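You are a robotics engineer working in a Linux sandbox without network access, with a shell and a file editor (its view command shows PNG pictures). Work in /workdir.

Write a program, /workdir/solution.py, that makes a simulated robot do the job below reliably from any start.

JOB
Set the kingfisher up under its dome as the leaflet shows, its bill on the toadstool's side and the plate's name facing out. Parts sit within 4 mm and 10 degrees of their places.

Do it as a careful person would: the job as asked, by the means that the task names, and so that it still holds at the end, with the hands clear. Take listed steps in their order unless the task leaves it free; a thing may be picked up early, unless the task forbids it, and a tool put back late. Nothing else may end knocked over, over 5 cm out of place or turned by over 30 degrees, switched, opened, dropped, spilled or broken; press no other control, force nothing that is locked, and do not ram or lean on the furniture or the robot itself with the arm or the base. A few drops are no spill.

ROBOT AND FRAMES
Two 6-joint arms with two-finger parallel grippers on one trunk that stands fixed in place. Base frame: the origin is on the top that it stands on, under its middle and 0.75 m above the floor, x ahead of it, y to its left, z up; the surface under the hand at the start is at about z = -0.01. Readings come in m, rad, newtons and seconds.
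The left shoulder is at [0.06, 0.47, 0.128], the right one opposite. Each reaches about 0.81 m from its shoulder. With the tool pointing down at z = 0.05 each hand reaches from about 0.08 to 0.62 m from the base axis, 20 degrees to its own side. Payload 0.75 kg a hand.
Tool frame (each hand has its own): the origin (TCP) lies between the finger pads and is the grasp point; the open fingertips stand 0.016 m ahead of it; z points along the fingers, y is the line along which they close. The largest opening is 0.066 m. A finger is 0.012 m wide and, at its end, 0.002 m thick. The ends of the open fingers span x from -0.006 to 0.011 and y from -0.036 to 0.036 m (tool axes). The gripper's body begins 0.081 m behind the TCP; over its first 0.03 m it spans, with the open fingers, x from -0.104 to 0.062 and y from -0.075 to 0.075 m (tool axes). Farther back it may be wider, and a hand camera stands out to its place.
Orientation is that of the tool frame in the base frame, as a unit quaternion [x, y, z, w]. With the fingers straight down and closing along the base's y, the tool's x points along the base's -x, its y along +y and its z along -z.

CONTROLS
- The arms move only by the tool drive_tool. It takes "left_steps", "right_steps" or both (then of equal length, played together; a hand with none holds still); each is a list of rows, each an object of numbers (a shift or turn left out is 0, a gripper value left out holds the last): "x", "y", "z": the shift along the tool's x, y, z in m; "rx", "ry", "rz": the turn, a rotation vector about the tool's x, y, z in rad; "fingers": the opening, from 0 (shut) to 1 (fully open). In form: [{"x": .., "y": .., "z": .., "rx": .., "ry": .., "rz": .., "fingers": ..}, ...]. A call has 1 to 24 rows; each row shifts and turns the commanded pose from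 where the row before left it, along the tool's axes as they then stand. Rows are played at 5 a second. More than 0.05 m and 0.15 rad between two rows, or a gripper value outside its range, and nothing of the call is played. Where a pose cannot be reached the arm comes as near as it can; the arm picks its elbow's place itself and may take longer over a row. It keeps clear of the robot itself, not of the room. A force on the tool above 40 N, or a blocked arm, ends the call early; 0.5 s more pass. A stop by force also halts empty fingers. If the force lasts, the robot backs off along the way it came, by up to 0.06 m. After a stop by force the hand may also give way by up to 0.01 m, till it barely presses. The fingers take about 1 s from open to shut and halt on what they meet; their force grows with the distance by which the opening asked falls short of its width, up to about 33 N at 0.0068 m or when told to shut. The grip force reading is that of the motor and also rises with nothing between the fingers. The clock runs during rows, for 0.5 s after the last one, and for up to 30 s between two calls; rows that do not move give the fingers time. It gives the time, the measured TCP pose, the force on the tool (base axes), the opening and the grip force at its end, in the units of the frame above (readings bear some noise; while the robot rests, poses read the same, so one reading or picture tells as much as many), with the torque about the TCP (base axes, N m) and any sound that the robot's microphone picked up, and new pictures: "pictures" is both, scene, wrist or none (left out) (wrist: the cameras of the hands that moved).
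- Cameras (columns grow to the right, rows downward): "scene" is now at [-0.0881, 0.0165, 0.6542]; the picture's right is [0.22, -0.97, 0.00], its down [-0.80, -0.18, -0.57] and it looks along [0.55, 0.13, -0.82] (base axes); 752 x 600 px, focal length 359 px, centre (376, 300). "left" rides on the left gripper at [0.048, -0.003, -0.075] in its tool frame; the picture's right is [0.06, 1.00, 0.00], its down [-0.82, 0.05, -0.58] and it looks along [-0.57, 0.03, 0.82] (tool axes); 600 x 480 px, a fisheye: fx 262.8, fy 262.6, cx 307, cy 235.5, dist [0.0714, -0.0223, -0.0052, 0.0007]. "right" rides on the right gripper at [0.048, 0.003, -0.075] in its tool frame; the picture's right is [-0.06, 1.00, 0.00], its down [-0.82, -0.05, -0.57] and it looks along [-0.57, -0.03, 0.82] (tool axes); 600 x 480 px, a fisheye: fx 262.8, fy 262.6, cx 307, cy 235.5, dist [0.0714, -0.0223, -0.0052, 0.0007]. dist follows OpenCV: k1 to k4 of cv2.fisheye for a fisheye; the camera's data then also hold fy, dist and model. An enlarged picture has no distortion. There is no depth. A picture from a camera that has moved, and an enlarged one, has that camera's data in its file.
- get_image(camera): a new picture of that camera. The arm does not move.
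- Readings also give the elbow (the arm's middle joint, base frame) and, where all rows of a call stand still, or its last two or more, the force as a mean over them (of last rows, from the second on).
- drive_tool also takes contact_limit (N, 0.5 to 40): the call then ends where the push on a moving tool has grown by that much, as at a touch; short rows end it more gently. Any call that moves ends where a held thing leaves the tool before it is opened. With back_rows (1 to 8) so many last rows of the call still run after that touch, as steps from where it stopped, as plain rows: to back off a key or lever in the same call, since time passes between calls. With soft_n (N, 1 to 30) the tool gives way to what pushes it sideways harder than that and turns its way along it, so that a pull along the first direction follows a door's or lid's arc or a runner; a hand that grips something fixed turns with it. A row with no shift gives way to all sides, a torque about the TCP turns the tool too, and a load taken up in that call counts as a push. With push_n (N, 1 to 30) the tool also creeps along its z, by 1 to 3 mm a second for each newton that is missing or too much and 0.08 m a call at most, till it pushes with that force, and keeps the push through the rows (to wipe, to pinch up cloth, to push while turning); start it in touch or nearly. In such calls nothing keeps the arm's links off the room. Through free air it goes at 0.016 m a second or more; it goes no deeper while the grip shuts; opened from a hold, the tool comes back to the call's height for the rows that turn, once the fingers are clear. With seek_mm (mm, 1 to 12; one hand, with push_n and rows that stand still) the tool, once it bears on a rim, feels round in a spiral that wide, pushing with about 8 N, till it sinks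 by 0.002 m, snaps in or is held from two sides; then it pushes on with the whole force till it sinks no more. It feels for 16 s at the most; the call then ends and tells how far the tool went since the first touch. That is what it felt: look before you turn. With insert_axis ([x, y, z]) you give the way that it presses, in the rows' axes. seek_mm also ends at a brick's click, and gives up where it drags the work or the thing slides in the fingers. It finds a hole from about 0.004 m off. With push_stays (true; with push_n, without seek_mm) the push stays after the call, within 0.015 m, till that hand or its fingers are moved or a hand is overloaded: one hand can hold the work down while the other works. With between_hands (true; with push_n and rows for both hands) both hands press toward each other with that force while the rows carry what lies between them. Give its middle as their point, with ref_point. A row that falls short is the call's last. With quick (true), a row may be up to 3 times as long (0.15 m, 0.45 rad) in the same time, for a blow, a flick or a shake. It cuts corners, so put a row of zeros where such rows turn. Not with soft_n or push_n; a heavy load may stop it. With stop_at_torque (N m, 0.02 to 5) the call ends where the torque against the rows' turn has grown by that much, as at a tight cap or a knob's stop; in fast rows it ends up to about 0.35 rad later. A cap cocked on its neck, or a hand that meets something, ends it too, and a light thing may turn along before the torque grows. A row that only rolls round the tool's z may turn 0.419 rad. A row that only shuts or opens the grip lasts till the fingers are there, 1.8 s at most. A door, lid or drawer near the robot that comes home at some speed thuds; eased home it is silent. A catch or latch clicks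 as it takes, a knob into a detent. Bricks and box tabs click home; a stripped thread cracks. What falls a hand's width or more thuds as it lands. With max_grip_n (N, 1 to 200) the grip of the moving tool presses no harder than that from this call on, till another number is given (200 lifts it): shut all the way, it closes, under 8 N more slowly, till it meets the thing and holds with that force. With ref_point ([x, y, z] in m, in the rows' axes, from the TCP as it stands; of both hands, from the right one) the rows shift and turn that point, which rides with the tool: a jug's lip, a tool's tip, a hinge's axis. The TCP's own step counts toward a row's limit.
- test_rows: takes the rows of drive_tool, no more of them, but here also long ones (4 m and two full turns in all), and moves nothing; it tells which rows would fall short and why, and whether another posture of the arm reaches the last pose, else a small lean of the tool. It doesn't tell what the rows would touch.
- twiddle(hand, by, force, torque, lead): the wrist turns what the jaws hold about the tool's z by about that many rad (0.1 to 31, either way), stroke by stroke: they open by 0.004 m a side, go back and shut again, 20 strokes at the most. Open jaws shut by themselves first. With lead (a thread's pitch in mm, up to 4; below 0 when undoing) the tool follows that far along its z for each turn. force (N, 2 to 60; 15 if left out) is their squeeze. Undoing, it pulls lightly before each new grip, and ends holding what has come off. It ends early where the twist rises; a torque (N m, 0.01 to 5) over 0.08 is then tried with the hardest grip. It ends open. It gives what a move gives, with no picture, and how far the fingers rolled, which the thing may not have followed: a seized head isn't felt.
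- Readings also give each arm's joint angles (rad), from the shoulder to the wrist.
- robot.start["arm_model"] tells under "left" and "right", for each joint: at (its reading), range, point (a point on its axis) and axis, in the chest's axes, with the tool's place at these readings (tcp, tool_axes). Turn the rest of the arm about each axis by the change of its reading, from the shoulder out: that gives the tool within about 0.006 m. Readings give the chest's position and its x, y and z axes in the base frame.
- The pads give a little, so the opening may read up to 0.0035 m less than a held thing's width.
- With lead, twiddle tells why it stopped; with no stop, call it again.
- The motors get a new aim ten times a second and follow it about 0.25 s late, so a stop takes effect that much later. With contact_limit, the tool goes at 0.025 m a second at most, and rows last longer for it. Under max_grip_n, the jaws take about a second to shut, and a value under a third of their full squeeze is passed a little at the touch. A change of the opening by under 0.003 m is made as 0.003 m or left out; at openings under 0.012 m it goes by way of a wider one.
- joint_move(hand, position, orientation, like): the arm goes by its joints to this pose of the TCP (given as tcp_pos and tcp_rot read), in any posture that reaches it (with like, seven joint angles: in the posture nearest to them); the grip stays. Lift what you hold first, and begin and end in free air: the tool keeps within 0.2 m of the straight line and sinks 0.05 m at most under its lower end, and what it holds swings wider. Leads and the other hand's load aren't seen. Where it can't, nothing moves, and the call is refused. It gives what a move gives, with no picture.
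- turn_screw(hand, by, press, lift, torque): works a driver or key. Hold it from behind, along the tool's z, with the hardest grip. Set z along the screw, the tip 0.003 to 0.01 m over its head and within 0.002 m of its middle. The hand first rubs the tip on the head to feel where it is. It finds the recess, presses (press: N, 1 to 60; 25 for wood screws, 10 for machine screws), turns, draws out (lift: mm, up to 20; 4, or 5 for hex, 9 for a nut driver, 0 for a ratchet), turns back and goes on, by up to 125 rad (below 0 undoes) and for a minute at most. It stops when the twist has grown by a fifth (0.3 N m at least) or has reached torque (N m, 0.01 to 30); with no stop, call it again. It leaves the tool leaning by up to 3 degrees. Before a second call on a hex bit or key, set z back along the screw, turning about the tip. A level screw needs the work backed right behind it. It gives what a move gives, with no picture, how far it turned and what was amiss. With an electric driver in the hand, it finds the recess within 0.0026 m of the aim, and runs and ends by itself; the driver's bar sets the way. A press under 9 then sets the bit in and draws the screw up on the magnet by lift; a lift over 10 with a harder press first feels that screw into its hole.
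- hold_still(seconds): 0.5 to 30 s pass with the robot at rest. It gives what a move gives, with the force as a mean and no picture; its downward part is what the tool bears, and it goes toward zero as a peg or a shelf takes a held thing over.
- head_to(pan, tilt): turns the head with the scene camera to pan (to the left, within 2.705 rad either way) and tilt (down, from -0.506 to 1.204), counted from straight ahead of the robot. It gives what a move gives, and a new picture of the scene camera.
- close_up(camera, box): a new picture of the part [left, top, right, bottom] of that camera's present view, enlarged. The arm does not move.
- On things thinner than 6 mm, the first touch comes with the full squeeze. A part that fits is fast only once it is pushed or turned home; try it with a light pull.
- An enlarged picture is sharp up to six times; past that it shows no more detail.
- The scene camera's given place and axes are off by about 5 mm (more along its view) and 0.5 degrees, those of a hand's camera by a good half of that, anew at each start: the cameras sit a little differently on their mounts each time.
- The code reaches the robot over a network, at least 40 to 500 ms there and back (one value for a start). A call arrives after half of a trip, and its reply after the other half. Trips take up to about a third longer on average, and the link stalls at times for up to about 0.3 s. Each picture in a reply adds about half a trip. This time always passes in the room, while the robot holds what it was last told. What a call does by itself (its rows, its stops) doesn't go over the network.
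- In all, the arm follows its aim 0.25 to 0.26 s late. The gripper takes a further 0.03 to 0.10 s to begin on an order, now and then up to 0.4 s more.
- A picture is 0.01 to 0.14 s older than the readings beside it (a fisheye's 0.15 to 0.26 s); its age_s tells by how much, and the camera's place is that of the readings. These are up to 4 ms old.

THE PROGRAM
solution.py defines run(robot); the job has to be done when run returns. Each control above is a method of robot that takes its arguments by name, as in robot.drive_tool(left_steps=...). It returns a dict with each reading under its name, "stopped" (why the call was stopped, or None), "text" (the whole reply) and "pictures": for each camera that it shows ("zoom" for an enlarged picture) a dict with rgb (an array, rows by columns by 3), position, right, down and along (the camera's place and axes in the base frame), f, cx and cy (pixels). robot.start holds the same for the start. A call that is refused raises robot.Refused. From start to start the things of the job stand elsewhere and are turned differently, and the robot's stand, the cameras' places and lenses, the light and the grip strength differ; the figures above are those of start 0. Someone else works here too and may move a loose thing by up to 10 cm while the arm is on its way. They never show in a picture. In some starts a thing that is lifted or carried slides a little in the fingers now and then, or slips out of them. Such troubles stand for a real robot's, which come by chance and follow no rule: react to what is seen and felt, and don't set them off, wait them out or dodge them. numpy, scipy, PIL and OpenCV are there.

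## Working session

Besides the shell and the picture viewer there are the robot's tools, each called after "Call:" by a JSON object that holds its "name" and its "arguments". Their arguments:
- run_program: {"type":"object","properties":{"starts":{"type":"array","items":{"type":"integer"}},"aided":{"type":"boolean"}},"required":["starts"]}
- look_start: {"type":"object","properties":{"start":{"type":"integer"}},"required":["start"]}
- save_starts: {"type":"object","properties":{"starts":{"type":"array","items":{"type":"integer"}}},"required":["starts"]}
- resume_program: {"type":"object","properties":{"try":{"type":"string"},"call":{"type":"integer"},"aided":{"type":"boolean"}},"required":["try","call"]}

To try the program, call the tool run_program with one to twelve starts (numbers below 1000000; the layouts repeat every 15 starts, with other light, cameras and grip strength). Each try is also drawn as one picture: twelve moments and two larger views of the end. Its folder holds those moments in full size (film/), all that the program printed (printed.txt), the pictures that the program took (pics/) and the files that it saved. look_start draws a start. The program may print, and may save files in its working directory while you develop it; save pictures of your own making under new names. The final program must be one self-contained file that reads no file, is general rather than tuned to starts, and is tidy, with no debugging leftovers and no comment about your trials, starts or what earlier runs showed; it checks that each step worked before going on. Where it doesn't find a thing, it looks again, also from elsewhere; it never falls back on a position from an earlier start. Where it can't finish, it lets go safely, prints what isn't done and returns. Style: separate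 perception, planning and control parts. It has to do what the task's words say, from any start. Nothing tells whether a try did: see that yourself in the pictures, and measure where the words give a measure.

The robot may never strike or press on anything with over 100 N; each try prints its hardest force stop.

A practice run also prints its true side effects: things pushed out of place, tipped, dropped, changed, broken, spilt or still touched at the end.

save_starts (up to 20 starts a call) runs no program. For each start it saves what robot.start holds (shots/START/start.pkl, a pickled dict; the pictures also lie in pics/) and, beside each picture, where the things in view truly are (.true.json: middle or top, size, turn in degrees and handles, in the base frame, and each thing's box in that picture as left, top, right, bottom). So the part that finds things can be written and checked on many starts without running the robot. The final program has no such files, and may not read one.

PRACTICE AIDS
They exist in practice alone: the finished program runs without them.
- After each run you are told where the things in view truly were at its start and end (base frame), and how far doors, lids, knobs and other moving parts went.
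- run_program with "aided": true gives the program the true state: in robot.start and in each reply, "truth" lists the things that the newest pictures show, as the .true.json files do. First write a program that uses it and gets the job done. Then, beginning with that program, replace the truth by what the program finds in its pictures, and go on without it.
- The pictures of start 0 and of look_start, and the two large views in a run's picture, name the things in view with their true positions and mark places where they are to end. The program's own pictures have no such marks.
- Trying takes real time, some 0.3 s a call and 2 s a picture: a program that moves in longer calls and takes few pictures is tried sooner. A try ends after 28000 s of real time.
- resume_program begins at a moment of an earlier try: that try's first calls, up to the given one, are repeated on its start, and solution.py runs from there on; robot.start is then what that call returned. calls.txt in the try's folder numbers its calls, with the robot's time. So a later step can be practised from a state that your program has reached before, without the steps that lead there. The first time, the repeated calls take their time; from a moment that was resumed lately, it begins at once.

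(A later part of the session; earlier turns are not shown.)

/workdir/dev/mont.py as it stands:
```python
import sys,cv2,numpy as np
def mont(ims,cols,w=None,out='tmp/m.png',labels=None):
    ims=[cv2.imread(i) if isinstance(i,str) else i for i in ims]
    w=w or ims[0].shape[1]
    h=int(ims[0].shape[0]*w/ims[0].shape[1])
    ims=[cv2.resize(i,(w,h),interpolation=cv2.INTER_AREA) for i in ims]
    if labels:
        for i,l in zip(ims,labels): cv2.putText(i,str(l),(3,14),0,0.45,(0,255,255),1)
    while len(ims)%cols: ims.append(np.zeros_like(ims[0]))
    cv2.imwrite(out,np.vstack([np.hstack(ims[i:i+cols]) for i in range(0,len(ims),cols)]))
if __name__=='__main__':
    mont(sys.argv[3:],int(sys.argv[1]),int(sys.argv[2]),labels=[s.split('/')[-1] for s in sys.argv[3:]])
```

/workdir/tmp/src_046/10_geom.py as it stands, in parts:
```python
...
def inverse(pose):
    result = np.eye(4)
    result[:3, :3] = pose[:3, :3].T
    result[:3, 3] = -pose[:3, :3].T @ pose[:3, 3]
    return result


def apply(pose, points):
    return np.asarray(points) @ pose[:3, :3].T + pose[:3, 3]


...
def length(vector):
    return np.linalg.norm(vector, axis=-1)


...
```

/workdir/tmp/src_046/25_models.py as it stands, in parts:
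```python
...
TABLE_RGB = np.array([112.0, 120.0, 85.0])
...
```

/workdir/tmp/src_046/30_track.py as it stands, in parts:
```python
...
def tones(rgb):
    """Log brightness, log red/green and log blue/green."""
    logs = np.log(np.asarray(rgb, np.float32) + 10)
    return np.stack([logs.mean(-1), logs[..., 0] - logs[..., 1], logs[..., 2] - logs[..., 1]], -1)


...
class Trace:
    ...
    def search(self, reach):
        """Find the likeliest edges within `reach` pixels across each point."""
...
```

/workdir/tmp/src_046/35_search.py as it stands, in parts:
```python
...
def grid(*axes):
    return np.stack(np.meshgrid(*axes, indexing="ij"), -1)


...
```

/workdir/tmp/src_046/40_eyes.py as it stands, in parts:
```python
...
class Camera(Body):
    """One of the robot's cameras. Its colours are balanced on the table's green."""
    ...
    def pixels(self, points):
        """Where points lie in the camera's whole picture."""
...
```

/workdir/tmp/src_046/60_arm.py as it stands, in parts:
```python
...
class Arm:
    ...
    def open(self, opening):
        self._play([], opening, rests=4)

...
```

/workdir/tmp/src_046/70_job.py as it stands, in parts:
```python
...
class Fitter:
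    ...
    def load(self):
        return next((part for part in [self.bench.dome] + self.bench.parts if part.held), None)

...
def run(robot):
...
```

View /workdir/tmp/m.png

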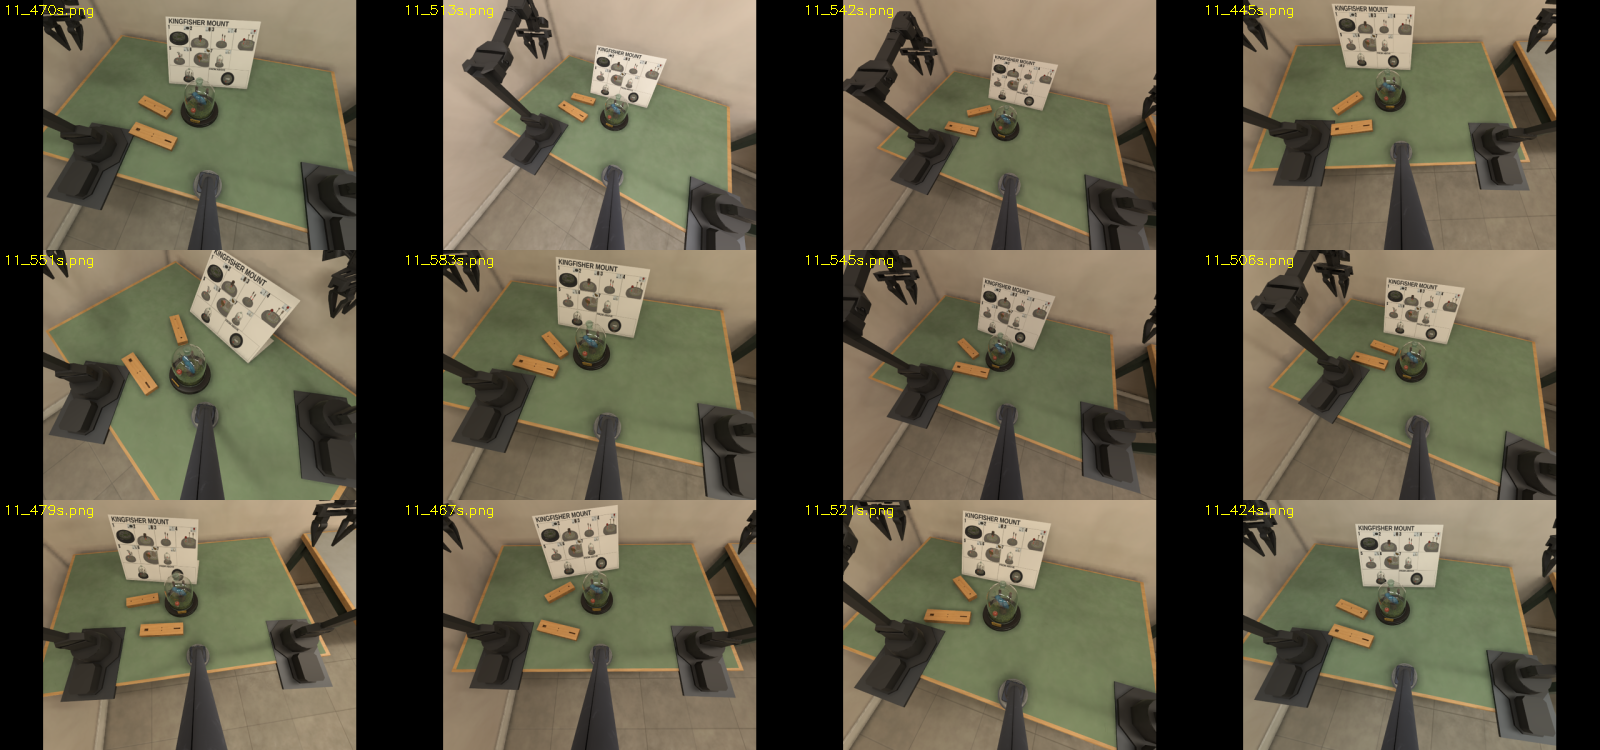

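```bash
cd /workdir; for s in 90 200 201 202 203 204 205 206 207 208 209 210; do echo -n "$s: get_image@ "; grep -E "get_image|head_to" runs/046_start$s/calls.txt | awk '{printf $1" "}'; echo -n " | joint_move@ "; grep joint_move runs/046_start$s/calls.txt | awk '{printf $1" "}'; echo -n " | test@ "; grep test_rows runs/046_start$s/calls.txt | awk '$1!=p+1{printf $1" "}{p=$1}'; echo; done
cat > dev/lastzoom.py <<'E'
import sys,glob,json
for d in sorted(glob.glob(f'/workdir/runs/{sys.argv[1]}_start*')):
    for f in sorted(glob.glob(d+'/pics/*zoom.json'))[::-1]:
        if json.load(open(f))['position'][2]>0.55: print(f[:-4]+'png');break
E
python3 dev/mont.py 4 400 $(python3 dev/lastzoom.py 046)
```

```text
90: get_image@ 1 11  | joint_move@ 2 5 9 324  | test@ 17 55 88 132 174 215 261 
200: get_image@ 1 10  | joint_move@ 4 8 322  | test@ 16 58 115 149 186 231 272 
201: get_image@ 1 10 35  | joint_move@ 4 8 34 314  | test@ 16 41 87 125 155 188 232 266 
202: get_image@ 1 10  | joint_move@ 4 8 290  | test@ 16 52 96 129 163 201 233 
203: get_image@ 1 10 39  | joint_move@ 4 8 38 314 406  | test@ 16 45 85 129 195 236 272 311 
204: get_image@ 1 10  | joint_move@ 4 8 291  | test@ 16 53 85 119 156 204 236 
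205: get_image@ 1 10 251 306  | joint_move@ 4 8 250 305 375  | test@ 16 55 94 135 181 228 257 295 313 
206: get_image@ 1 10 24  | joint_move@ 4 8 23 362  | test@ 16 31 68 110 153 209 267 306 
207: get_image@ 1 10 225  | joint_move@ 4 8 201 224 233 335  | test@ 17 56 90 125 155 198 231 268 
208: get_image@ 1 10  | joint_move@ 4 8 290  | test@ 16 55 94 127 157 199 230 
209: get_image@ 1 10  | joint_move@ 4 8 298  | test@ 16 55 92 126 162 216 250 
210: get_image@ 1 10  | joint_move@ 4 8 289  | test@ 16 50 88 128 162 210 241 
```

View /workdir/tmp/m.png

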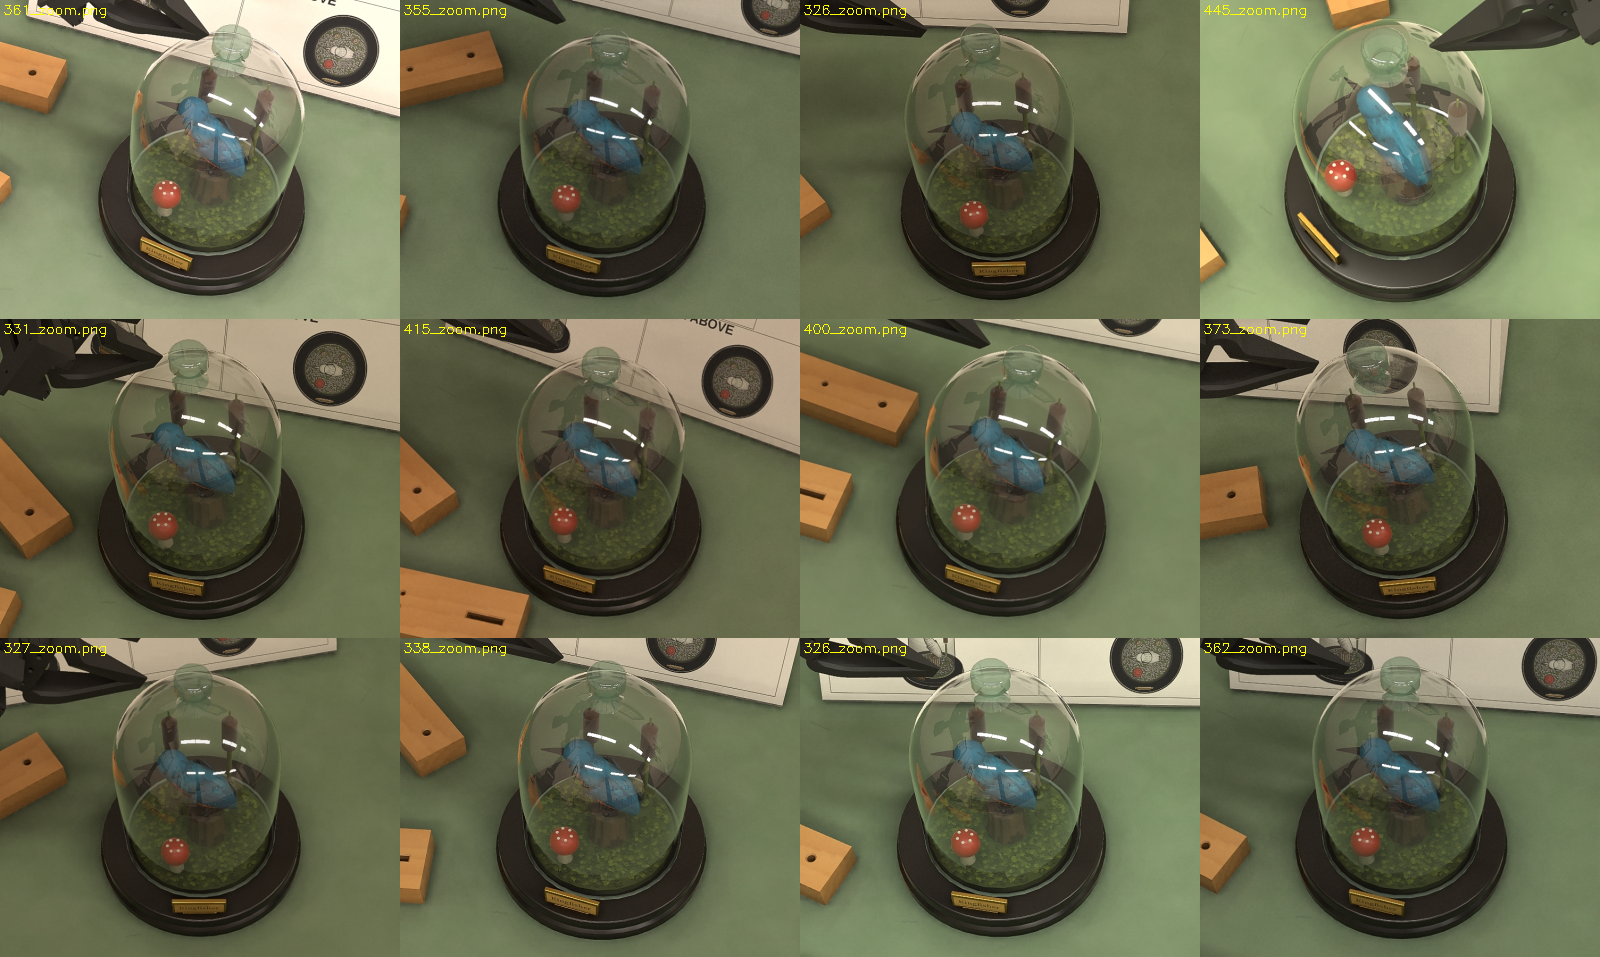

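```bash
cd /workdir; cat runs/046_start206/pics/0{18,19,20}_zoom.json 2>/dev/null | head -c 600; echo; for p in "205 295 312" "206 16 31" "207 198 233"; do set -- $p; echo == $1; sed -n "$2,$3p" runs/046_start$1/calls.txt | awk '{printf $1":"substr($4,1,5)" "}'; echo; ls runs/046_start$1/pics | grep scene.png | tr '\n' ' '; echo; done; python3 - <<'E'
import glob,subprocess
fs=[]
for s,k,n in ((205,-1,4),(206,-1,4),(207,-1,8)):
    P=sorted(glob.glob(f'/workdir/runs/046_start{s}/pics/*.png'));i=[j for j,f in enumerate(P) if 'scene' in f][k];fs+=P[i-n:i]
subprocess.run(['python3','dev/mont.py','4','400']+fs)
E
```

```text
== 205
295:test_ 296:drive 297:drive 298:close 299:drive 300:drive 301:close 302:drive 303:drive 304:drive 305:joint 306:get_i 307:close 308:close 309:close 310:close 311:close 312:drive 
000_scene.png 001_scene.png 011_scene.png 288_scene.png 346_scene.png 
== 206
16:test_ 17:test_ 18:drive 19:drive 20:close 21:drive 22:drive 23:joint 24:get_i 25:close 26:close 27:close 28:close 29:close 30:drive 31:test_ 
000_scene.png 001_scene.png 011_scene.png 028_scene.png 
== 207
198:test_ 199:drive 200:drive 201:joint 202:drive 203:drive 204:drive 205:close 206:drive 207:drive 208:close 209:drive 210:drive 211:drive 212:drive 213:drive 214:drive 215:drive 216:drive 217:close 218:drive 219:drive 220:drive 221:drive 222:drive 223:drive 224:joint 225:get_i 226:close 227:close 228:close 229:close 230:drive 231:test_ 232:drive 233:joint 
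000_scene.png 001_scene.png 011_scene.png 261_scene.png 
```

View /workdir/tmp/m.png

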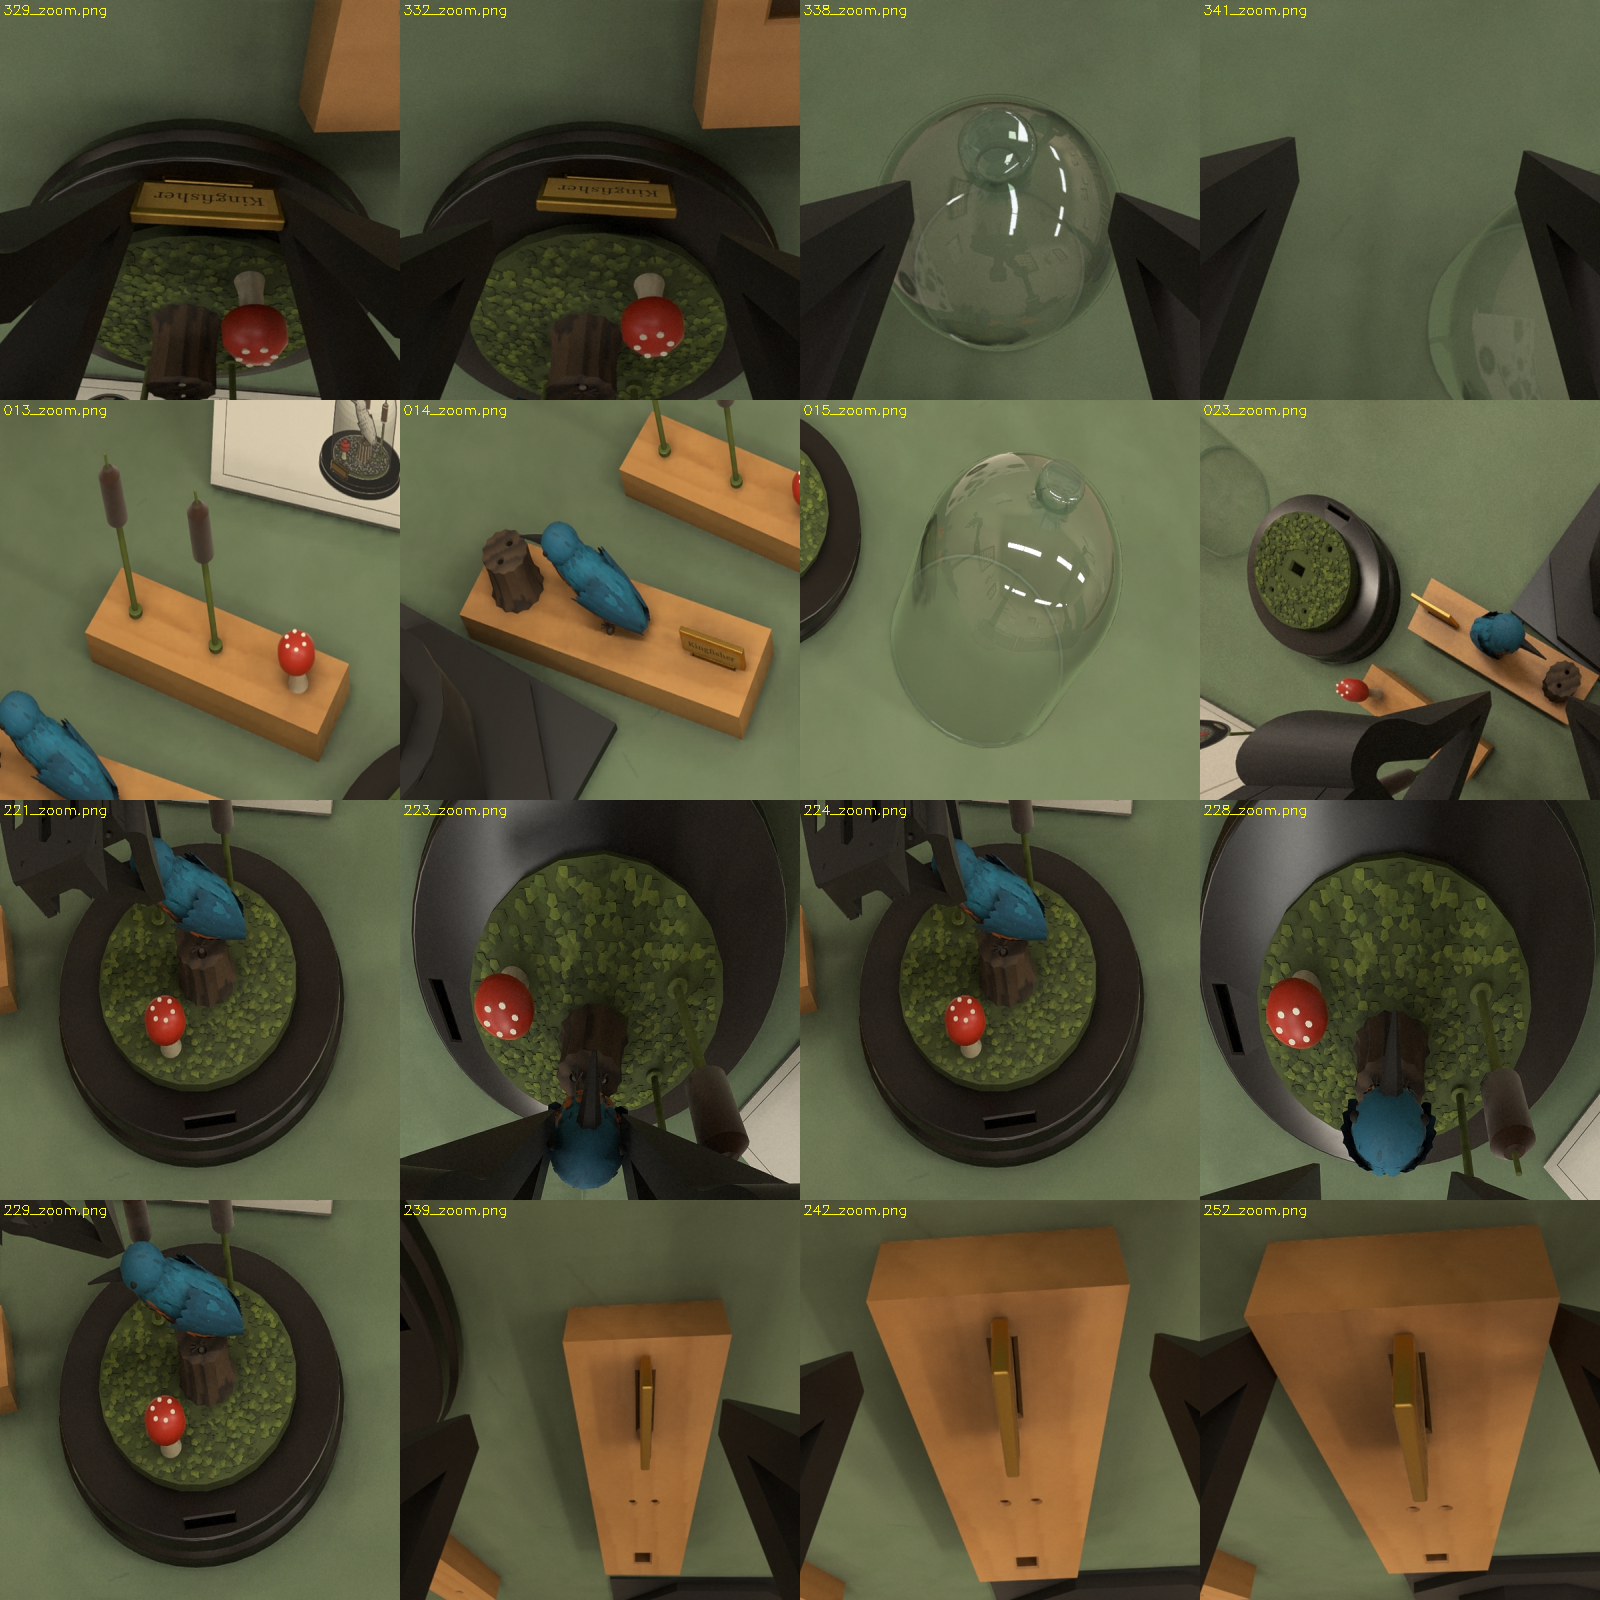

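Call:
{"name": "run_program", "arguments": {"starts": [211,212,213,214,215,216,217,218,219,220,221,222]}}

```text
start 211: the program ran to its end; ended at 474 s after 300 calls; force stops 0; side effects: none; picture: runs/047_start211/film.png
truly, at the start (base frame, m): stump middle [0.248, 0.455, 0.026], turned -90.0 degrees; bulrush middle [0.367, 0.389, 0.06], turned -94.0 degrees; bulrush middle [0.363, 0.329, 0.06], turned -94.0 degrees; toadstool middle [0.36, 0.269, 0.027], turned -94.0 degrees; wired kingfisher middle [0.248, 0.395, 0.045], turned -90.0 degrees; kingfisher plate middle [0.248, 0.305, 0.022], turned -90.0 degrees; knobbed dome middle [0.272, -0.092, 0.088], turned -129.0 degrees; groundwork block middle [0.363, 0.329, 0.005], turned -94.0 degrees; bird block middle [0.248, 0.38, 0.005], turned -90.0 degrees; kingfisher leaflet middle [0.617, 0.22, 0.126], turned -111.0 degrees; mossy plinth middle [0.333, 0.118, 0.008], turned -92.0 degrees
truly, at the end (base frame, m): stump middle [0.332, 0.112, 0.032], turned -93.0 degrees; bulrush middle [0.368, 0.09, 0.066], turned -123.0 degrees; bulrush middle [0.37, 0.138, 0.066], turned -124.0 degrees; toadstool middle [0.296, 0.139, 0.033], turned -122.0 degrees; wired kingfisher middle [0.333, 0.128, 0.083], turned -93.0 degrees; kingfisher plate middle [0.255, 0.121, 0.021], turned -92.0 degrees; knobbed dome middle [0.333, 0.118, 0.111], turned -115.0 degrees; bird block middle [0.247, 0.381, 0.005], turned -90.0 degrees; groundwork block middle [0.363, 0.33, 0.005], turned -94.0 degrees
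The kingfisher stands under its dome.

start 212: the program ran to its end; ended at 487 s after 323 calls; force stops 0; side effects: none; picture: runs/047_start212/film.png
truly, at the start (base frame, m): stump middle [0.216, 0.459, 0.026], turned -110.0 degrees; bulrush middle [0.382, 0.413, 0.06], turned -91.0 degrees; bulrush middle [0.381, 0.353, 0.06], turned -91.0 degrees; toadstool middle [0.38, 0.293, 0.027], turned -91.0 degrees; wired kingfisher middle [0.196, 0.404, 0.045], turned -110.0 degrees; kingfisher plate middle [0.164, 0.319, 0.022], turned -110.0 degrees; knobbed dome middle [0.259, -0.097, 0.088], turned -64.0 degrees; groundwork block middle [0.381, 0.353, 0.005], turned -91.0 degrees; bird block middle [0.19, 0.389, 0.005], turned -110.0 degrees; kingfisher leaflet middle [0.539, 0.218, 0.126], turned -89.0 degrees; mossy plinth middle [0.302, 0.146, 0.008], turned -90.0 degrees
truly, at the end (base frame, m): stump middle [0.302, 0.14, 0.032], turned -91.0 degrees; bulrush middle [0.338, 0.119, 0.066], turned -137.0 degrees; bulrush middle [0.338, 0.168, 0.066], turned -122.0 degrees; toadstool middle [0.264, 0.166, 0.033], turned -121.0 degrees; wired kingfisher middle [0.302, 0.156, 0.083], turned -91.0 degrees; kingfisher plate middle [0.224, 0.146, 0.021], turned -89.0 degrees; knobbed dome middle [0.303, 0.145, 0.111], turned -66.0 degrees; groundwork block middle [0.381, 0.352, 0.005], turned -90.0 degrees; bird block middle [0.212, 0.376, 0.005], turned -110.0 degrees
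The kingfisher stands under its dome.

start 213: the program ran to its end; ended at 519 s after 317 calls; force stops 0; side effects: none; picture: runs/047_start213/film.png
truly, at the start (base frame, m): stump middle [0.24, 0.448, 0.025], turned -94.0 degrees; bulrush middle [0.377, 0.404, 0.06], turned -94.0 degrees; bulrush middle [0.373, 0.344, 0.06], turned -94.0 degrees; toadstool middle [0.369, 0.285, 0.026], turned -94.0 degrees; wired kingfisher middle [0.236, 0.389, 0.045], turned -94.0 degrees; kingfisher plate middle [0.229, 0.298, 0.021], turned -94.0 degrees; knobbed dome middle [0.268, -0.046, 0.087], turned -85.0 degrees; bird block middle [0.234, 0.373, 0.005], turned -94.0 degrees; groundwork block middle [0.373, 0.344, 0.005], turned -94.0 degrees; mossy plinth middle [0.335, 0.143, 0.008], turned -92.0 degrees
truly, at the end (base frame, m): stump middle [0.335, 0.137, 0.031], turned -92.0 degrees; bulrush middle [0.37, 0.116, 0.066], turned -122.0 degrees; bulrush middle [0.372, 0.164, 0.066], turned -122.0 degrees; toadstool middle [0.297, 0.164, 0.032], turned -106.0 degrees; wired kingfisher middle [0.336, 0.153, 0.083], turned -92.0 degrees; kingfisher plate middle [0.257, 0.145, 0.02], turned -92.0 degrees; knobbed dome middle [0.336, 0.142, 0.11], turned -70.0 degrees; bird block middle [0.232, 0.373, 0.005], turned -94.0 degrees; groundwork block middle [0.373, 0.344, 0.005], turned -94.0 degrees
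The kingfisher stands under its dome.

start 214: the program ran to its end; ended at 484 s after 328 calls; force stops 0; side effects: none; picture: runs/047_start214/film.png
truly, at the start (base frame, m): stump middle [0.152, 0.361, 0.03], turned -115.0 degrees; bulrush middle [0.357, 0.343, 0.065], turned -111.0 degrees; bulrush middle [0.336, 0.287, 0.065], turned -111.0 degrees; toadstool middle [0.314, 0.231, 0.031], turned -111.0 degrees; wired kingfisher middle [0.126, 0.308, 0.05], turned -115.0 degrees; kingfisher plate middle [0.088, 0.226, 0.026], turned -115.0 degrees; knobbed dome middle [0.254, -0.141, 0.092], turned -66.0 degrees; groundwork block middle [0.336, 0.287, 0.01], turned -111.0 degrees; bird block middle [0.12, 0.293, 0.01], turned -115.0 degrees; kingfisher leaflet middle [0.558, 0.19, 0.13], turned -79.0 degrees
truly, at the end (base frame, m): stump middle [0.304, 0.062, 0.036], turned -85.0 degrees; bulrush middle [0.342, 0.046, 0.071], turned -144.0 degrees; bulrush middle [0.337, 0.094, 0.071], turned -133.0 degrees; toadstool middle [0.263, 0.084, 0.037], turned -130.0 degrees; wired kingfisher middle [0.303, 0.078, 0.088], turned -85.0 degrees; kingfisher plate middle [0.226, 0.06, 0.025], turned -83.0 degrees; knobbed dome middle [0.305, 0.068, 0.115], turned -63.0 degrees; groundwork block middle [0.336, 0.287, 0.01], turned -111.0 degrees; bird block middle [0.137, 0.276, 0.01], turned -114.0 degrees
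The kingfisher stands under its dome.

start 215: the program ran to its end; ended at 446 s after 292 calls; force stops 0; side effects: none; picture: runs/047_start215/film.png
truly, at the start (base frame, m): stump middle [0.28, 0.462, 0.028], turned -100.0 degrees; bulrush middle [0.388, 0.435, 0.063], turned -86.0 degrees; bulrush middle [0.393, 0.375, 0.063], turned -86.0 degrees; toadstool middle [0.397, 0.315, 0.029], turned -86.0 degrees; wired kingfisher middle [0.27, 0.403, 0.048], turned -100.0 degrees; kingfisher plate middle [0.255, 0.314, 0.024], turned -100.0 degrees; knobbed dome middle [0.181, -0.064, 0.09], turned -85.0 degrees; bird block middle [0.268, 0.388, 0.008], turned -100.0 degrees; groundwork block middle [0.393, 0.375, 0.008], turned -86.0 degrees; mossy plinth middle [0.336, 0.118, 0.011], turned -93.0 degrees
truly, at the end (base frame, m): stump middle [0.336, 0.112, 0.034], turned -93.0 degrees; bulrush middle [0.371, 0.09, 0.069], turned -124.0 degrees; bulrush middle [0.373, 0.138, 0.069], turned -123.0 degrees; toadstool middle [0.3, 0.141, 0.035], turned -123.0 degrees; wired kingfisher middle [0.337, 0.128, 0.086], turned -93.0 degrees; kingfisher plate middle [0.259, 0.123, 0.023], turned -93.0 degrees; knobbed dome middle [0.337, 0.12, 0.113], turned -70.0 degrees; bird block middle [0.267, 0.388, 0.008], turned -99.0 degrees; groundwork block middle [0.393, 0.376, 0.008], turned -86.0 degrees
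The kingfisher stands under its dome.

start 216: the program ran to its end; ended at 520 s after 342 calls; force stops 0; side effects: none; picture: runs/047_start216/film.png
truly, at the start (base frame, m): stump middle [0.195, 0.449, 0.032], turned -87.0 degrees; bulrush middle [0.361, 0.374, 0.066], turned -55.0 degrees; bulrush middle [0.396, 0.324, 0.066], turned -55.0 degrees; toadstool middle [0.43, 0.275, 0.033], turned -55.0 degrees; wired kingfisher middle [0.198, 0.39, 0.051], turned -87.0 degrees; kingfisher plate middle [0.202, 0.299, 0.028], turned -87.0 degrees; knobbed dome middle [0.212, -0.064, 0.094], turned -93.0 degrees; bird block middle [0.199, 0.374, 0.011], turned -87.0 degrees; groundwork block middle [0.396, 0.324, 0.011], turned -55.0 degrees; mossy plinth middle [0.318, 0.11, 0.014], turned -92.0 degrees
truly, at the end (base frame, m): stump middle [0.318, 0.104, 0.038], turned -92.0 degrees; bulrush middle [0.353, 0.083, 0.072], turned -92.0 degrees; bulrush middle [0.355, 0.131, 0.072], turned -77.0 degrees; toadstool middle [0.281, 0.131, 0.039], turned -93.0 degrees; wired kingfisher middle [0.319, 0.12, 0.089], turned -92.0 degrees; kingfisher plate middle [0.24, 0.112, 0.027], turned -92.0 degrees; knobbed dome middle [0.318, 0.111, 0.117], turned -79.0 degrees; bird block middle [0.222, 0.367, 0.011], turned -87.0 degrees; groundwork block middle [0.395, 0.324, 0.011], turned -55.0 degrees
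The kingfisher stands under its dome.

start 217: the program ran to its end; ended at 4 s after 3 calls; force stops 0; side effects: none; picture: runs/047_start217/film.png
truly, at the start (base frame, m): stump middle [0.112, 0.331, 0.031], turned -82.0 degrees; bulrush middle [0.234, 0.348, 0.065], turned -48.0 degrees; bulrush middle [0.274, 0.303, 0.065], turned -48.0 degrees; toadstool middle [0.314, 0.259, 0.032], turned -48.0 degrees; wired kingfisher middle [0.121, 0.272, 0.05], turned -82.0 degrees; kingfisher plate middle [0.133, 0.182, 0.027], turned -82.0 degrees; knobbed dome middle [0.242, -0.138, 0.093], turned -106.0 degrees; groundwork block middle [0.274, 0.303, 0.01], turned -48.0 degrees; bird block middle [0.123, 0.256, 0.01], turned -82.0 degrees; mossy plinth middle [0.318, 0.067, 0.013], turned -87.0 degrees
truly, at the end (base frame, m): stump middle [0.112, 0.331, 0.031], turned -82.0 degrees; bulrush middle [0.234, 0.348, 0.065], turned -48.0 degrees; bulrush middle [0.274, 0.303, 0.065], turned -48.0 degrees; toadstool middle [0.314, 0.259, 0.032], turned -48.0 degrees; wired kingfisher middle [0.121, 0.272, 0.05], turned -82.0 degrees; kingfisher plate middle [0.133, 0.182, 0.027], turned -82.0 degrees; knobbed dome middle [0.242, -0.138, 0.093], turned -106.0 degrees; groundwork block middle [0.274, 0.303, 0.01], turned -48.0 degrees
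Stopped: the table is not to be seen
Not mounted: stump, bulrush, bulrush, toadstool, bird, plate, dome

start 218: the program ran to its end; ended at 562 s after 357 calls; force stops 0; side effects: none; picture: runs/047_start218/film.png
truly, at the start (base frame, m): stump middle [0.17, 0.377, 0.024], turned -134.0 degrees; bulrush middle [0.458, 0.217, 0.058], turned -153.0 degrees; bulrush middle [0.404, 0.19, 0.058], turned -153.0 degrees; toadstool middle [0.351, 0.163, 0.025], turned -153.0 degrees; wired kingfisher middle [0.13, 0.334, 0.043], turned -134.0 degrees; kingfisher plate middle [0.067, 0.269, 0.02], turned -134.0 degrees; knobbed dome middle [0.101, -0.131, 0.086], turned -142.0 degrees; groundwork block middle [0.404, 0.19, 0.003], turned -153.0 degrees; bird block middle [0.119, 0.323, 0.003], turned -134.0 degrees; kingfisher leaflet middle [0.477, -0.065, 0.124], turned -130.0 degrees; mossy plinth middle [0.173, 0.091, 0.006], turned -129.0 degrees
truly, at the end (base frame, m): stump middle [0.17, 0.085, 0.03], turned -129.0 degrees; bulrush middle [0.185, 0.047, 0.064], turned 174.0 degrees; bulrush middle [0.215, 0.085, 0.064], turned -170.0 degrees; toadstool middle [0.156, 0.129, 0.031], turned 172.0 degrees; wired kingfisher middle [0.179, 0.097, 0.081], turned -129.0 degrees; kingfisher plate middle [0.112, 0.138, 0.019], turned -128.0 degrees; knobbed dome middle [0.175, 0.089, 0.109], turned -135.0 degrees; kingfisher leaflet middle [0.477, -0.065, 0.124], turned -130.0 degrees; bird block middle [0.137, 0.303, 0.003], turned -133.0 degrees
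The kingfisher stands under its dome.

start 219: the program ran to its end; ended at 451 s after 305 calls; force stops 0; side effects: none; picture: runs/047_start219/film.png
truly, at the start (base frame, m): stump middle [0.22, 0.447, 0.026], turned -97.0 degrees; bulrush middle [0.387, 0.37, 0.06], turned -130.0 degrees; bulrush middle [0.348, 0.324, 0.06], turned -130.0 degrees; toadstool middle [0.309, 0.278, 0.027], turned -130.0 degrees; wired kingfisher middle [0.213, 0.388, 0.045], turned -97.0 degrees; kingfisher plate middle [0.203, 0.298, 0.022], turned -97.0 degrees; knobbed dome middle [0.262, -0.104, 0.088], turned -126.0 degrees; bird block middle [0.212, 0.373, 0.005], turned -97.0 degrees; groundwork block middle [0.348, 0.324, 0.005], turned -130.0 degrees; mossy plinth middle [0.334, 0.132, 0.008], turned -92.0 degrees; kingfisher leaflet middle [0.578, 0.14, 0.126], turned -93.0 degrees
truly, at the end (base frame, m): stump middle [0.334, 0.126, 0.032], turned -92.0 degrees; bulrush middle [0.369, 0.104, 0.066], turned -167.0 degrees; bulrush middle [0.371, 0.153, 0.066], turned -152.0 degrees; toadstool middle [0.297, 0.154, 0.033], turned -136.0 degrees; wired kingfisher middle [0.335, 0.142, 0.083], turned -92.0 degrees; kingfisher plate middle [0.256, 0.135, 0.021], turned -91.0 degrees; knobbed dome middle [0.335, 0.131, 0.111], turned -98.0 degrees; bird block middle [0.212, 0.372, 0.005], turned -97.0 degrees; groundwork block middle [0.347, 0.324, 0.005], turned -130.0 degrees
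The kingfisher stands under its dome.

start 220: the program ran to its end; ended at 554 s after 374 calls; force stops 0; side effects: none; picture: runs/047_start220/film.png
truly, at the start (base frame, m): stump middle [0.189, 0.361, 0.029], turned -90.0 degrees; bulrush middle [0.375, 0.385, 0.064], turned -124.0 degrees; bulrush middle [0.341, 0.336, 0.064], turned -124.0 degrees; toadstool middle [0.307, 0.286, 0.03], turned -124.0 degrees; wired kingfisher middle [0.189, 0.302, 0.049], turned -90.0 degrees; kingfisher plate middle [0.188, 0.211, 0.025], turned -90.0 degrees; knobbed dome middle [0.285, -0.086, 0.091], turned -78.0 degrees; groundwork block middle [0.341, 0.336, 0.009], turned -124.0 degrees; bird block middle [0.189, 0.286, 0.009], turned -90.0 degrees; mossy plinth middle [0.323, 0.117, 0.012], turned -95.0 degrees
truly, at the end (base frame, m): stump middle [0.323, 0.111, 0.035], turned -95.0 degrees; bulrush middle [0.357, 0.088, 0.07], turned -155.0 degrees; bulrush middle [0.361, 0.136, 0.07], turned -141.0 degrees; toadstool middle [0.287, 0.14, 0.036], turned -140.0 degrees; wired kingfisher middle [0.324, 0.127, 0.087], turned -95.0 degrees; kingfisher plate middle [0.245, 0.124, 0.024], turned -95.0 degrees; knobbed dome middle [0.323, 0.117, 0.114], turned -82.0 degrees; groundwork block middle [0.341, 0.336, 0.009], turned -124.0 degrees; bird block middle [0.197, 0.258, 0.009], turned -90.0 degrees
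The kingfisher stands under its dome.

start 221: the program ran to its end; ended at 504 s after 369 calls; force stops 0; side effects: none; picture: runs/047_start221/film.png
truly, at the start (base frame, m): stump middle [0.206, 0.464, 0.029], turned -82.0 degrees; bulrush middle [0.336, 0.422, 0.064], turned -87.0 degrees; bulrush middle [0.339, 0.363, 0.064], turned -87.0 degrees; toadstool middle [0.342, 0.303, 0.03], turned -87.0 degrees; wired kingfisher middle [0.213, 0.405, 0.049], turned -82.0 degrees; kingfisher plate middle [0.225, 0.315, 0.025], turned -82.0 degrees; knobbed dome middle [0.284, -0.04, 0.091], turned -81.0 degrees; groundwork block middle [0.339, 0.363, 0.009], turned -87.0 degrees; bird block middle [0.215, 0.39, 0.009], turned -82.0 degrees
truly, at the end (base frame, m): stump middle [0.285, 0.15, 0.035], turned -84.0 degrees; bulrush middle [0.322, 0.134, 0.07], turned -130.0 degrees; bulrush middle [0.318, 0.182, 0.07], turned -110.0 degrees; toadstool middle [0.244, 0.172, 0.036], turned -114.0 degrees; wired kingfisher middle [0.283, 0.166, 0.087], turned -84.0 degrees; kingfisher plate middle [0.206, 0.148, 0.024], turned -83.0 degrees; knobbed dome middle [0.285, 0.157, 0.114], turned -58.0 degrees; groundwork block middle [0.337, 0.362, 0.009], turned -87.0 degrees; bird block middle [0.214, 0.397, 0.009], turned -83.0 degrees; kingfisher leaflet middle [0.593, 0.25, 0.129], turned -79.0 degrees
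The kingfisher stands under its dome.

start 222: the program ran to its end; ended at 531 s after 311 calls; force stops 0; side effects: none; picture: runs/047_start222/film.png
truly, at the start (base frame, m): stump middle [0.135, 0.273, 0.028], turned -90.0 degrees; bulrush middle [0.306, 0.347, 0.062], turned -81.0 degrees; bulrush middle [0.316, 0.288, 0.062], turned -81.0 degrees; toadstool middle [0.325, 0.228, 0.029], turned -81.0 degrees; wired kingfisher middle [0.135, 0.213, 0.047], turned -90.0 degrees; kingfisher plate middle [0.135, 0.123, 0.024], turned -90.0 degrees; knobbed dome middle [0.251, -0.141, 0.09], turned -75.0 degrees; groundwork block middle [0.316, 0.288, 0.007], turned -81.0 degrees; kingfisher leaflet middle [0.542, 0.185, 0.128], turned -97.0 degrees; bird block middle [0.135, 0.198, 0.007], turned -90.0 degrees; mossy plinth middle [0.302, 0.078, 0.01], turned -85.0 degrees
truly, at the end (base frame, m): stump middle [0.302, 0.072, 0.034], turned -85.0 degrees; bulrush middle [0.34, 0.055, 0.068], turned -114.0 degrees; bulrush middle [0.336, 0.103, 0.068], turned -101.0 degrees; toadstool middle [0.262, 0.094, 0.035], turned -100.0 degrees; wired kingfisher middle [0.301, 0.088, 0.085], turned -85.0 degrees; kingfisher plate middle [0.224, 0.072, 0.023], turned -85.0 degrees; knobbed dome middle [0.302, 0.078, 0.113], turned -84.0 degrees; groundwork block middle [0.316, 0.289, 0.007], turned -81.0 degrees
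The kingfisher stands under its dome.
```

```bash
cd /workdir; sed -n 1,56p src/40_eyes.py; grep -n "table is not" -B22 -A10 src/3*.py | cut -d- -f3- | head -60; grep -n "def find_walls" -A8 src/45_bench.py; python3 dev/mont.py 3 400 runs/047_start217/pics/000_scene.png runs/047_start217/pics/001_scene.png runs/046_start202/pics/001_scene.png
```

```text
# ----------------------------------------------------------------------------
# Perception: the cameras, and where the hand truly is
# ----------------------------------------------------------------------------

FULL_OPENING = 66 * MM
PAD = np.array([2.5, 0, 9]) * MM
FINGERTIP = np.array([(-2.4, 0, 16), (7.6, 0, 16)]) * MM


def camera_pose(picture):
    axes = np.c_[picture["right"], picture["down"], picture["along"]]
    return pose_of(picture["position"], Rotation.from_matrix(axes).as_rotvec())


class Camera(Body):
    """One of the robot's cameras. Its colours are balanced on the table's green."""

    def __init__(self, robot, name, rides_on=None):
        self.robot, self.lens = robot, robot.start["pictures"][name]
        super().__init__(name, None, camera_pose(self.lens))
        self.ride_on(rides_on)
        self.size = np.array(self.lens["rgb"].shape[1::-1])
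        rgb = cv2.blur(np.asarray(self.lens["rgb"], np.float32), (5, 5)).reshape(-1, 3)
        tone = tones(rgb)
        green = (tone[:, 0] > 3.9) & (abs(tone[:, 1] + 0.08) < 0.1) & (abs(tone[:, 2] + 0.32) < 0.13)
        self.gains = TABLE_RGB / np.median(rgb[green], axis=0) if green.sum() > 2000 else 1.0

    def pixels(self, points):
        """Where points lie in the camera's whole picture."""
        lens, local = self.lens, apply(inverse(self.pose), points)
        angle = np.minimum(np.arctan2(length(local[:, :2]), local[:, 2]), 1.0)
        if lens.get("model") == "fisheye":
            radius = angle * np.polyval([*lens["dist"][::-1], 1], angle ** 2)
        else:
            radius = np.tan(angle)
        return unit(local[:, :2]) * lens["f"] * radius[:, None] + (lens["cx"], lens["cy"])

    def view_of(self, points, border=8):
        """A new, enlarged picture of the region round the points."""
        pixels = self.pixels(points)
        low = np.clip(pixels.min(0) - border, 0, self.size - 40)
        high = np.clip(pixels.max(0) + border, low + 40, self.size)
        reply = self.robot.close_up(camera=self.name, box=[int(v) for v in (*low, *high)])
        return View(reply["pictures"]["zoom"], self, self.gains)

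    def whole_view(self):
        """A new picture, whose view stays true when the camera has moved on."""
        picture = self.robot.get_image(camera=self.name)["pictures"][self.name]
        return View(picture, Body(self.name, None, self.pose), self.gains)

    def turn(self, pan, tilt):
        """Turn the head by these angles from the way it looked at first."""
        pan, tilt = np.add(self.robot.start["head pan, tilt"], (pan, tilt)).tolist()
        self.pose = camera_pose(self.robot.head_to(pan=pan, tilt=min(tilt, 1.2))["pictures"][self.name])


    def pattern(x, y):
        beyond = np.maximum(abs(x) - half_length, abs(y) - half_width)
        return {"wood": 1.0 * (beyond < 4) - (abs(beyond - 16) < 8)}
    return pattern


def leaflet_pattern(x, y):
    """The lower edge of the printed face, with the table before it."""
    before = (abs(x) < 210) * (abs(y + 22) < 18)
    beside = (abs(abs(x) - 240) < 20) * (abs(y - 15) < 20)
    return {"paper": 1.0 * (abs(x) < 205) * (abs(y - 22) < 18) - before - 3.0 * beside, "table": 0.5 * before}


def search_walls(view, level, reached):
    """Planes (outward normal, distance) along the table's far and side edges, as a wall may stand behind any.

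    They are set back behind the points that the arms have already `reached`.
    """
    green = cv2.morphologyEx(view.mask("table"), cv2.MORPH_OPEN, np.ones((5, 5), np.uint8))
    patches, _ = cv2.findContours(green, cv2.RETR_EXTERNAL, cv2.CHAIN_APPROX_SIMPLE)
    pixels = [patch[:, 0] for patch in patches if cv2.contourArea(patch) > 1000]
    if not pixels:
src/35_search.py:118:        raise Failure("the table is not to be seen")
    hull = cv2.convexHull(np.float32(view.on_level(np.vstack(pixels), level)[:, :2]))
    corners = cv2.approxPolyDP(hull, 0.015, True)[:, 0]
    sides = np.roll(corners, -1, 0) - corners
    normals = unit(sides[length(sides) > 0.2, ::-1] * (1, -1))
    normals = normals[normals[:, 0] > -0.3]
    return np.c_[normals, (np.vstack([corners, reached[:, :2]]) @ normals.T).max(0) + 15 * MM]


def search_dome(view, dome, level, others):
    """The likeliest poses of the dome on the table."""
92:    def find_walls(self):
93-        reached = np.vstack([body.corners for body in self.robot_bodies()])
94-        self.walls = search_walls(self.scene.whole_view(), self.level, reached)
95-
96-    def survey(self, doubted=None):
97-        """Find everything afresh with the scene camera; a `doubted` part may have got anywhere."""
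98-        whole = self.scene.whole_view()
99-        self.first_view = self.first_view or whole
100-        found = TopView(whole, self.level + 25 * MM).matches(plinth_pattern, 0.095, [yaw_of(self.plinth.pose)], 2)
```

View /workdir/tmp/m.png

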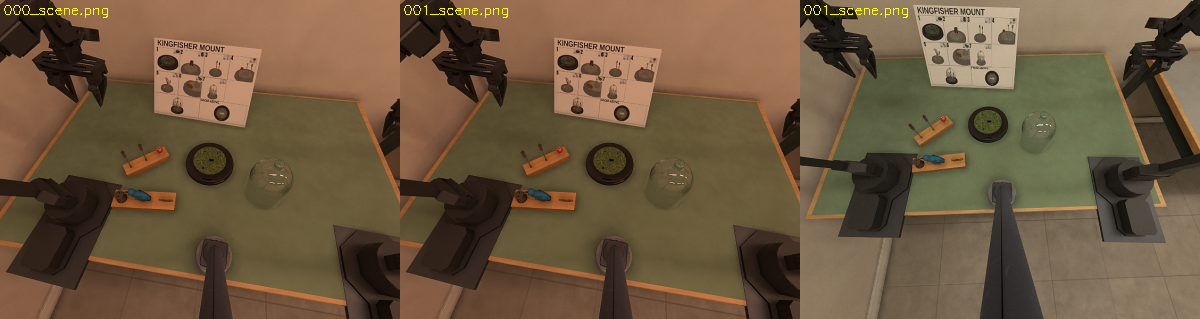

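```bash
cd /workdir; grep -n "^TABLE_RGB" -B3 -A62 src/30_track.py | cut -d- -f2- | cut -c1-125; grep -n "gains" src/*.py | cut -c1-140; cat > dev/cast.py <<'E'
import json,glob,re,sys,cv2,numpy as np
sys.path.insert(0,'/workdir/dev')
from base import *
def starts():
    seen={}
    for d in glob.glob('/workdir/runs/*_start*')+glob.glob('/workdir/shots/*'):
        m=re.search(r'(?:start|shots/)(\d+)$',d)
        if m and os.path.exists(d+'/pics/000_right.json'): seen.setdefault(int(m.group(1)),d)
    return sorted(seen.items())
def pic(d,c):
    p=json.load(open(f'{d}/pics/000_{c}.json'));p['rgb']=cv2.imread(f'{d}/pics/000_{c}.png')[:,:,::-1].copy();return p
class R:
    def __init__(s,d): s.start={'pictures':{c:pic(d,c) for c in('scene','left','right')}}
if __name__=='__main__':
  np.set_printoptions(precision=2,suppress=True,linewidth=150)
  out={c:[] for c in('scene','left','right')}
  for n,d in starts():
    r=R(d)
    for c in out:
        cam=Camera(r,c);P=grid(np.arange(.12,.45,.01),np.arange(-.2,.4,.01),[-.01]).reshape(-1,3);u=cam.pixels(P)
        loc=apply(inverse(cam.pose),P);ok=(u>0).all(1)&(u<cam.size-1).all(1)&(np.arctan2(length(loc[:,:2]),loc[:,2])<1)
        rgb=cv2.blur(np.float32(cam.lens['rgb']),(5,5))[u[ok,1].astype(int),u[ok,0].astype(int)]
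        t=tones(np.median(rgb,0)) if ok.sum()>10 else np.full(3,np.nan)
        out[c].append([n,ok.sum(),*t,*(tones(TABLE_RGB/cam.gains)-t),np.ndim(cam.gains)==0])
  for c,v in out.items():
    v=np.array(v);print(c);print(np.nanpercentile(v[:,1:],[0,2,50,98,100],axis=0));print('ungated',v[v[:,-1]>0,0])
E
OMP_NUM_THREADS=1 python3 dev/cast.py
```

```text
src/30_track.py:80:    def __init__(self, picture, camera, gains=1.0):
src/30_track.py:81:        self.rgb = np.asarray(picture["rgb"], np.float32) * np.float32(gains)
src/40_eyes.py:26:        self.gains = TABLE_RGB / np.median(rgb[green], axis=0) if green.sum() > 2000 else 1.0
src/40_eyes.py:44:        return View(reply["pictures"]["zoom"], self, self.gains)
src/40_eyes.py:49:        return View(picture, Body(self.name, None, self.pose), self.gains)
src/45_bench.py:179:        """Refit the hand against the host, and the part, in a new picture from the hand's camera.
src/45_bench.py:223:        """Refit the hand against the big thing that its camera sees best, if it sees any."""
src/60_arm.py:101:            gains = abs(way) * (0.55 + 0.1 * np.outer((1, -1), way))
src/60_arm.py:102:            self.trim = np.clip(self.trim + gains * (at - self.hand.joints), -0.03, 0.03)
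scene
[[2013.      4.4    -0.17   -0.42   -0.01   -0.22   -0.01    0.  ]
 [2013.      4.48   -0.12   -0.37    0.01   -0.04   -0.      0.  ]
 [2013.      4.67   -0.05   -0.31    0.04   -0.02    0.01    0.  ]
 [2013.      4.98    0.01   -0.25    0.08   -0.01    0.02    0.  ]
 [2013.      5.03    0.15   -0.22    0.33   -0.      0.1     1.  ]]
ungated [217.]
left
[[ 557.      4.25   -0.16   -0.43   -0.11   -0.07   -0.02    0.  ]
 [ 699.16    4.43   -0.11   -0.37   -0.08   -0.05   -0.01    0.  ]
 [1244.      4.65   -0.05   -0.31   -0.02   -0.02    0.      0.  ]
 [1833.92    4.97    0.01   -0.25    0.07   -0.01    0.04    0.  ]
 [1858.      5.16    0.05   -0.23    0.13   -0.      0.05    0.  ]]
ungated []
right
[[ 100.      4.33   -0.18   -0.36   -0.08   -0.16   -0.13    0.  ]
 [ 103.      4.43   -0.16   -0.35   -0.05   -0.12   -0.1     0.  ]
 [ 108.      4.73   -0.08   -0.3     0.01    0.      0.      0.  ]
 [1617.      5.01    0.04   -0.19    0.09    0.01    0.02    0.  ]
 [1627.      5.05    0.08   -0.17    0.17    0.01    0.03    0.  ]]
ungated []
```

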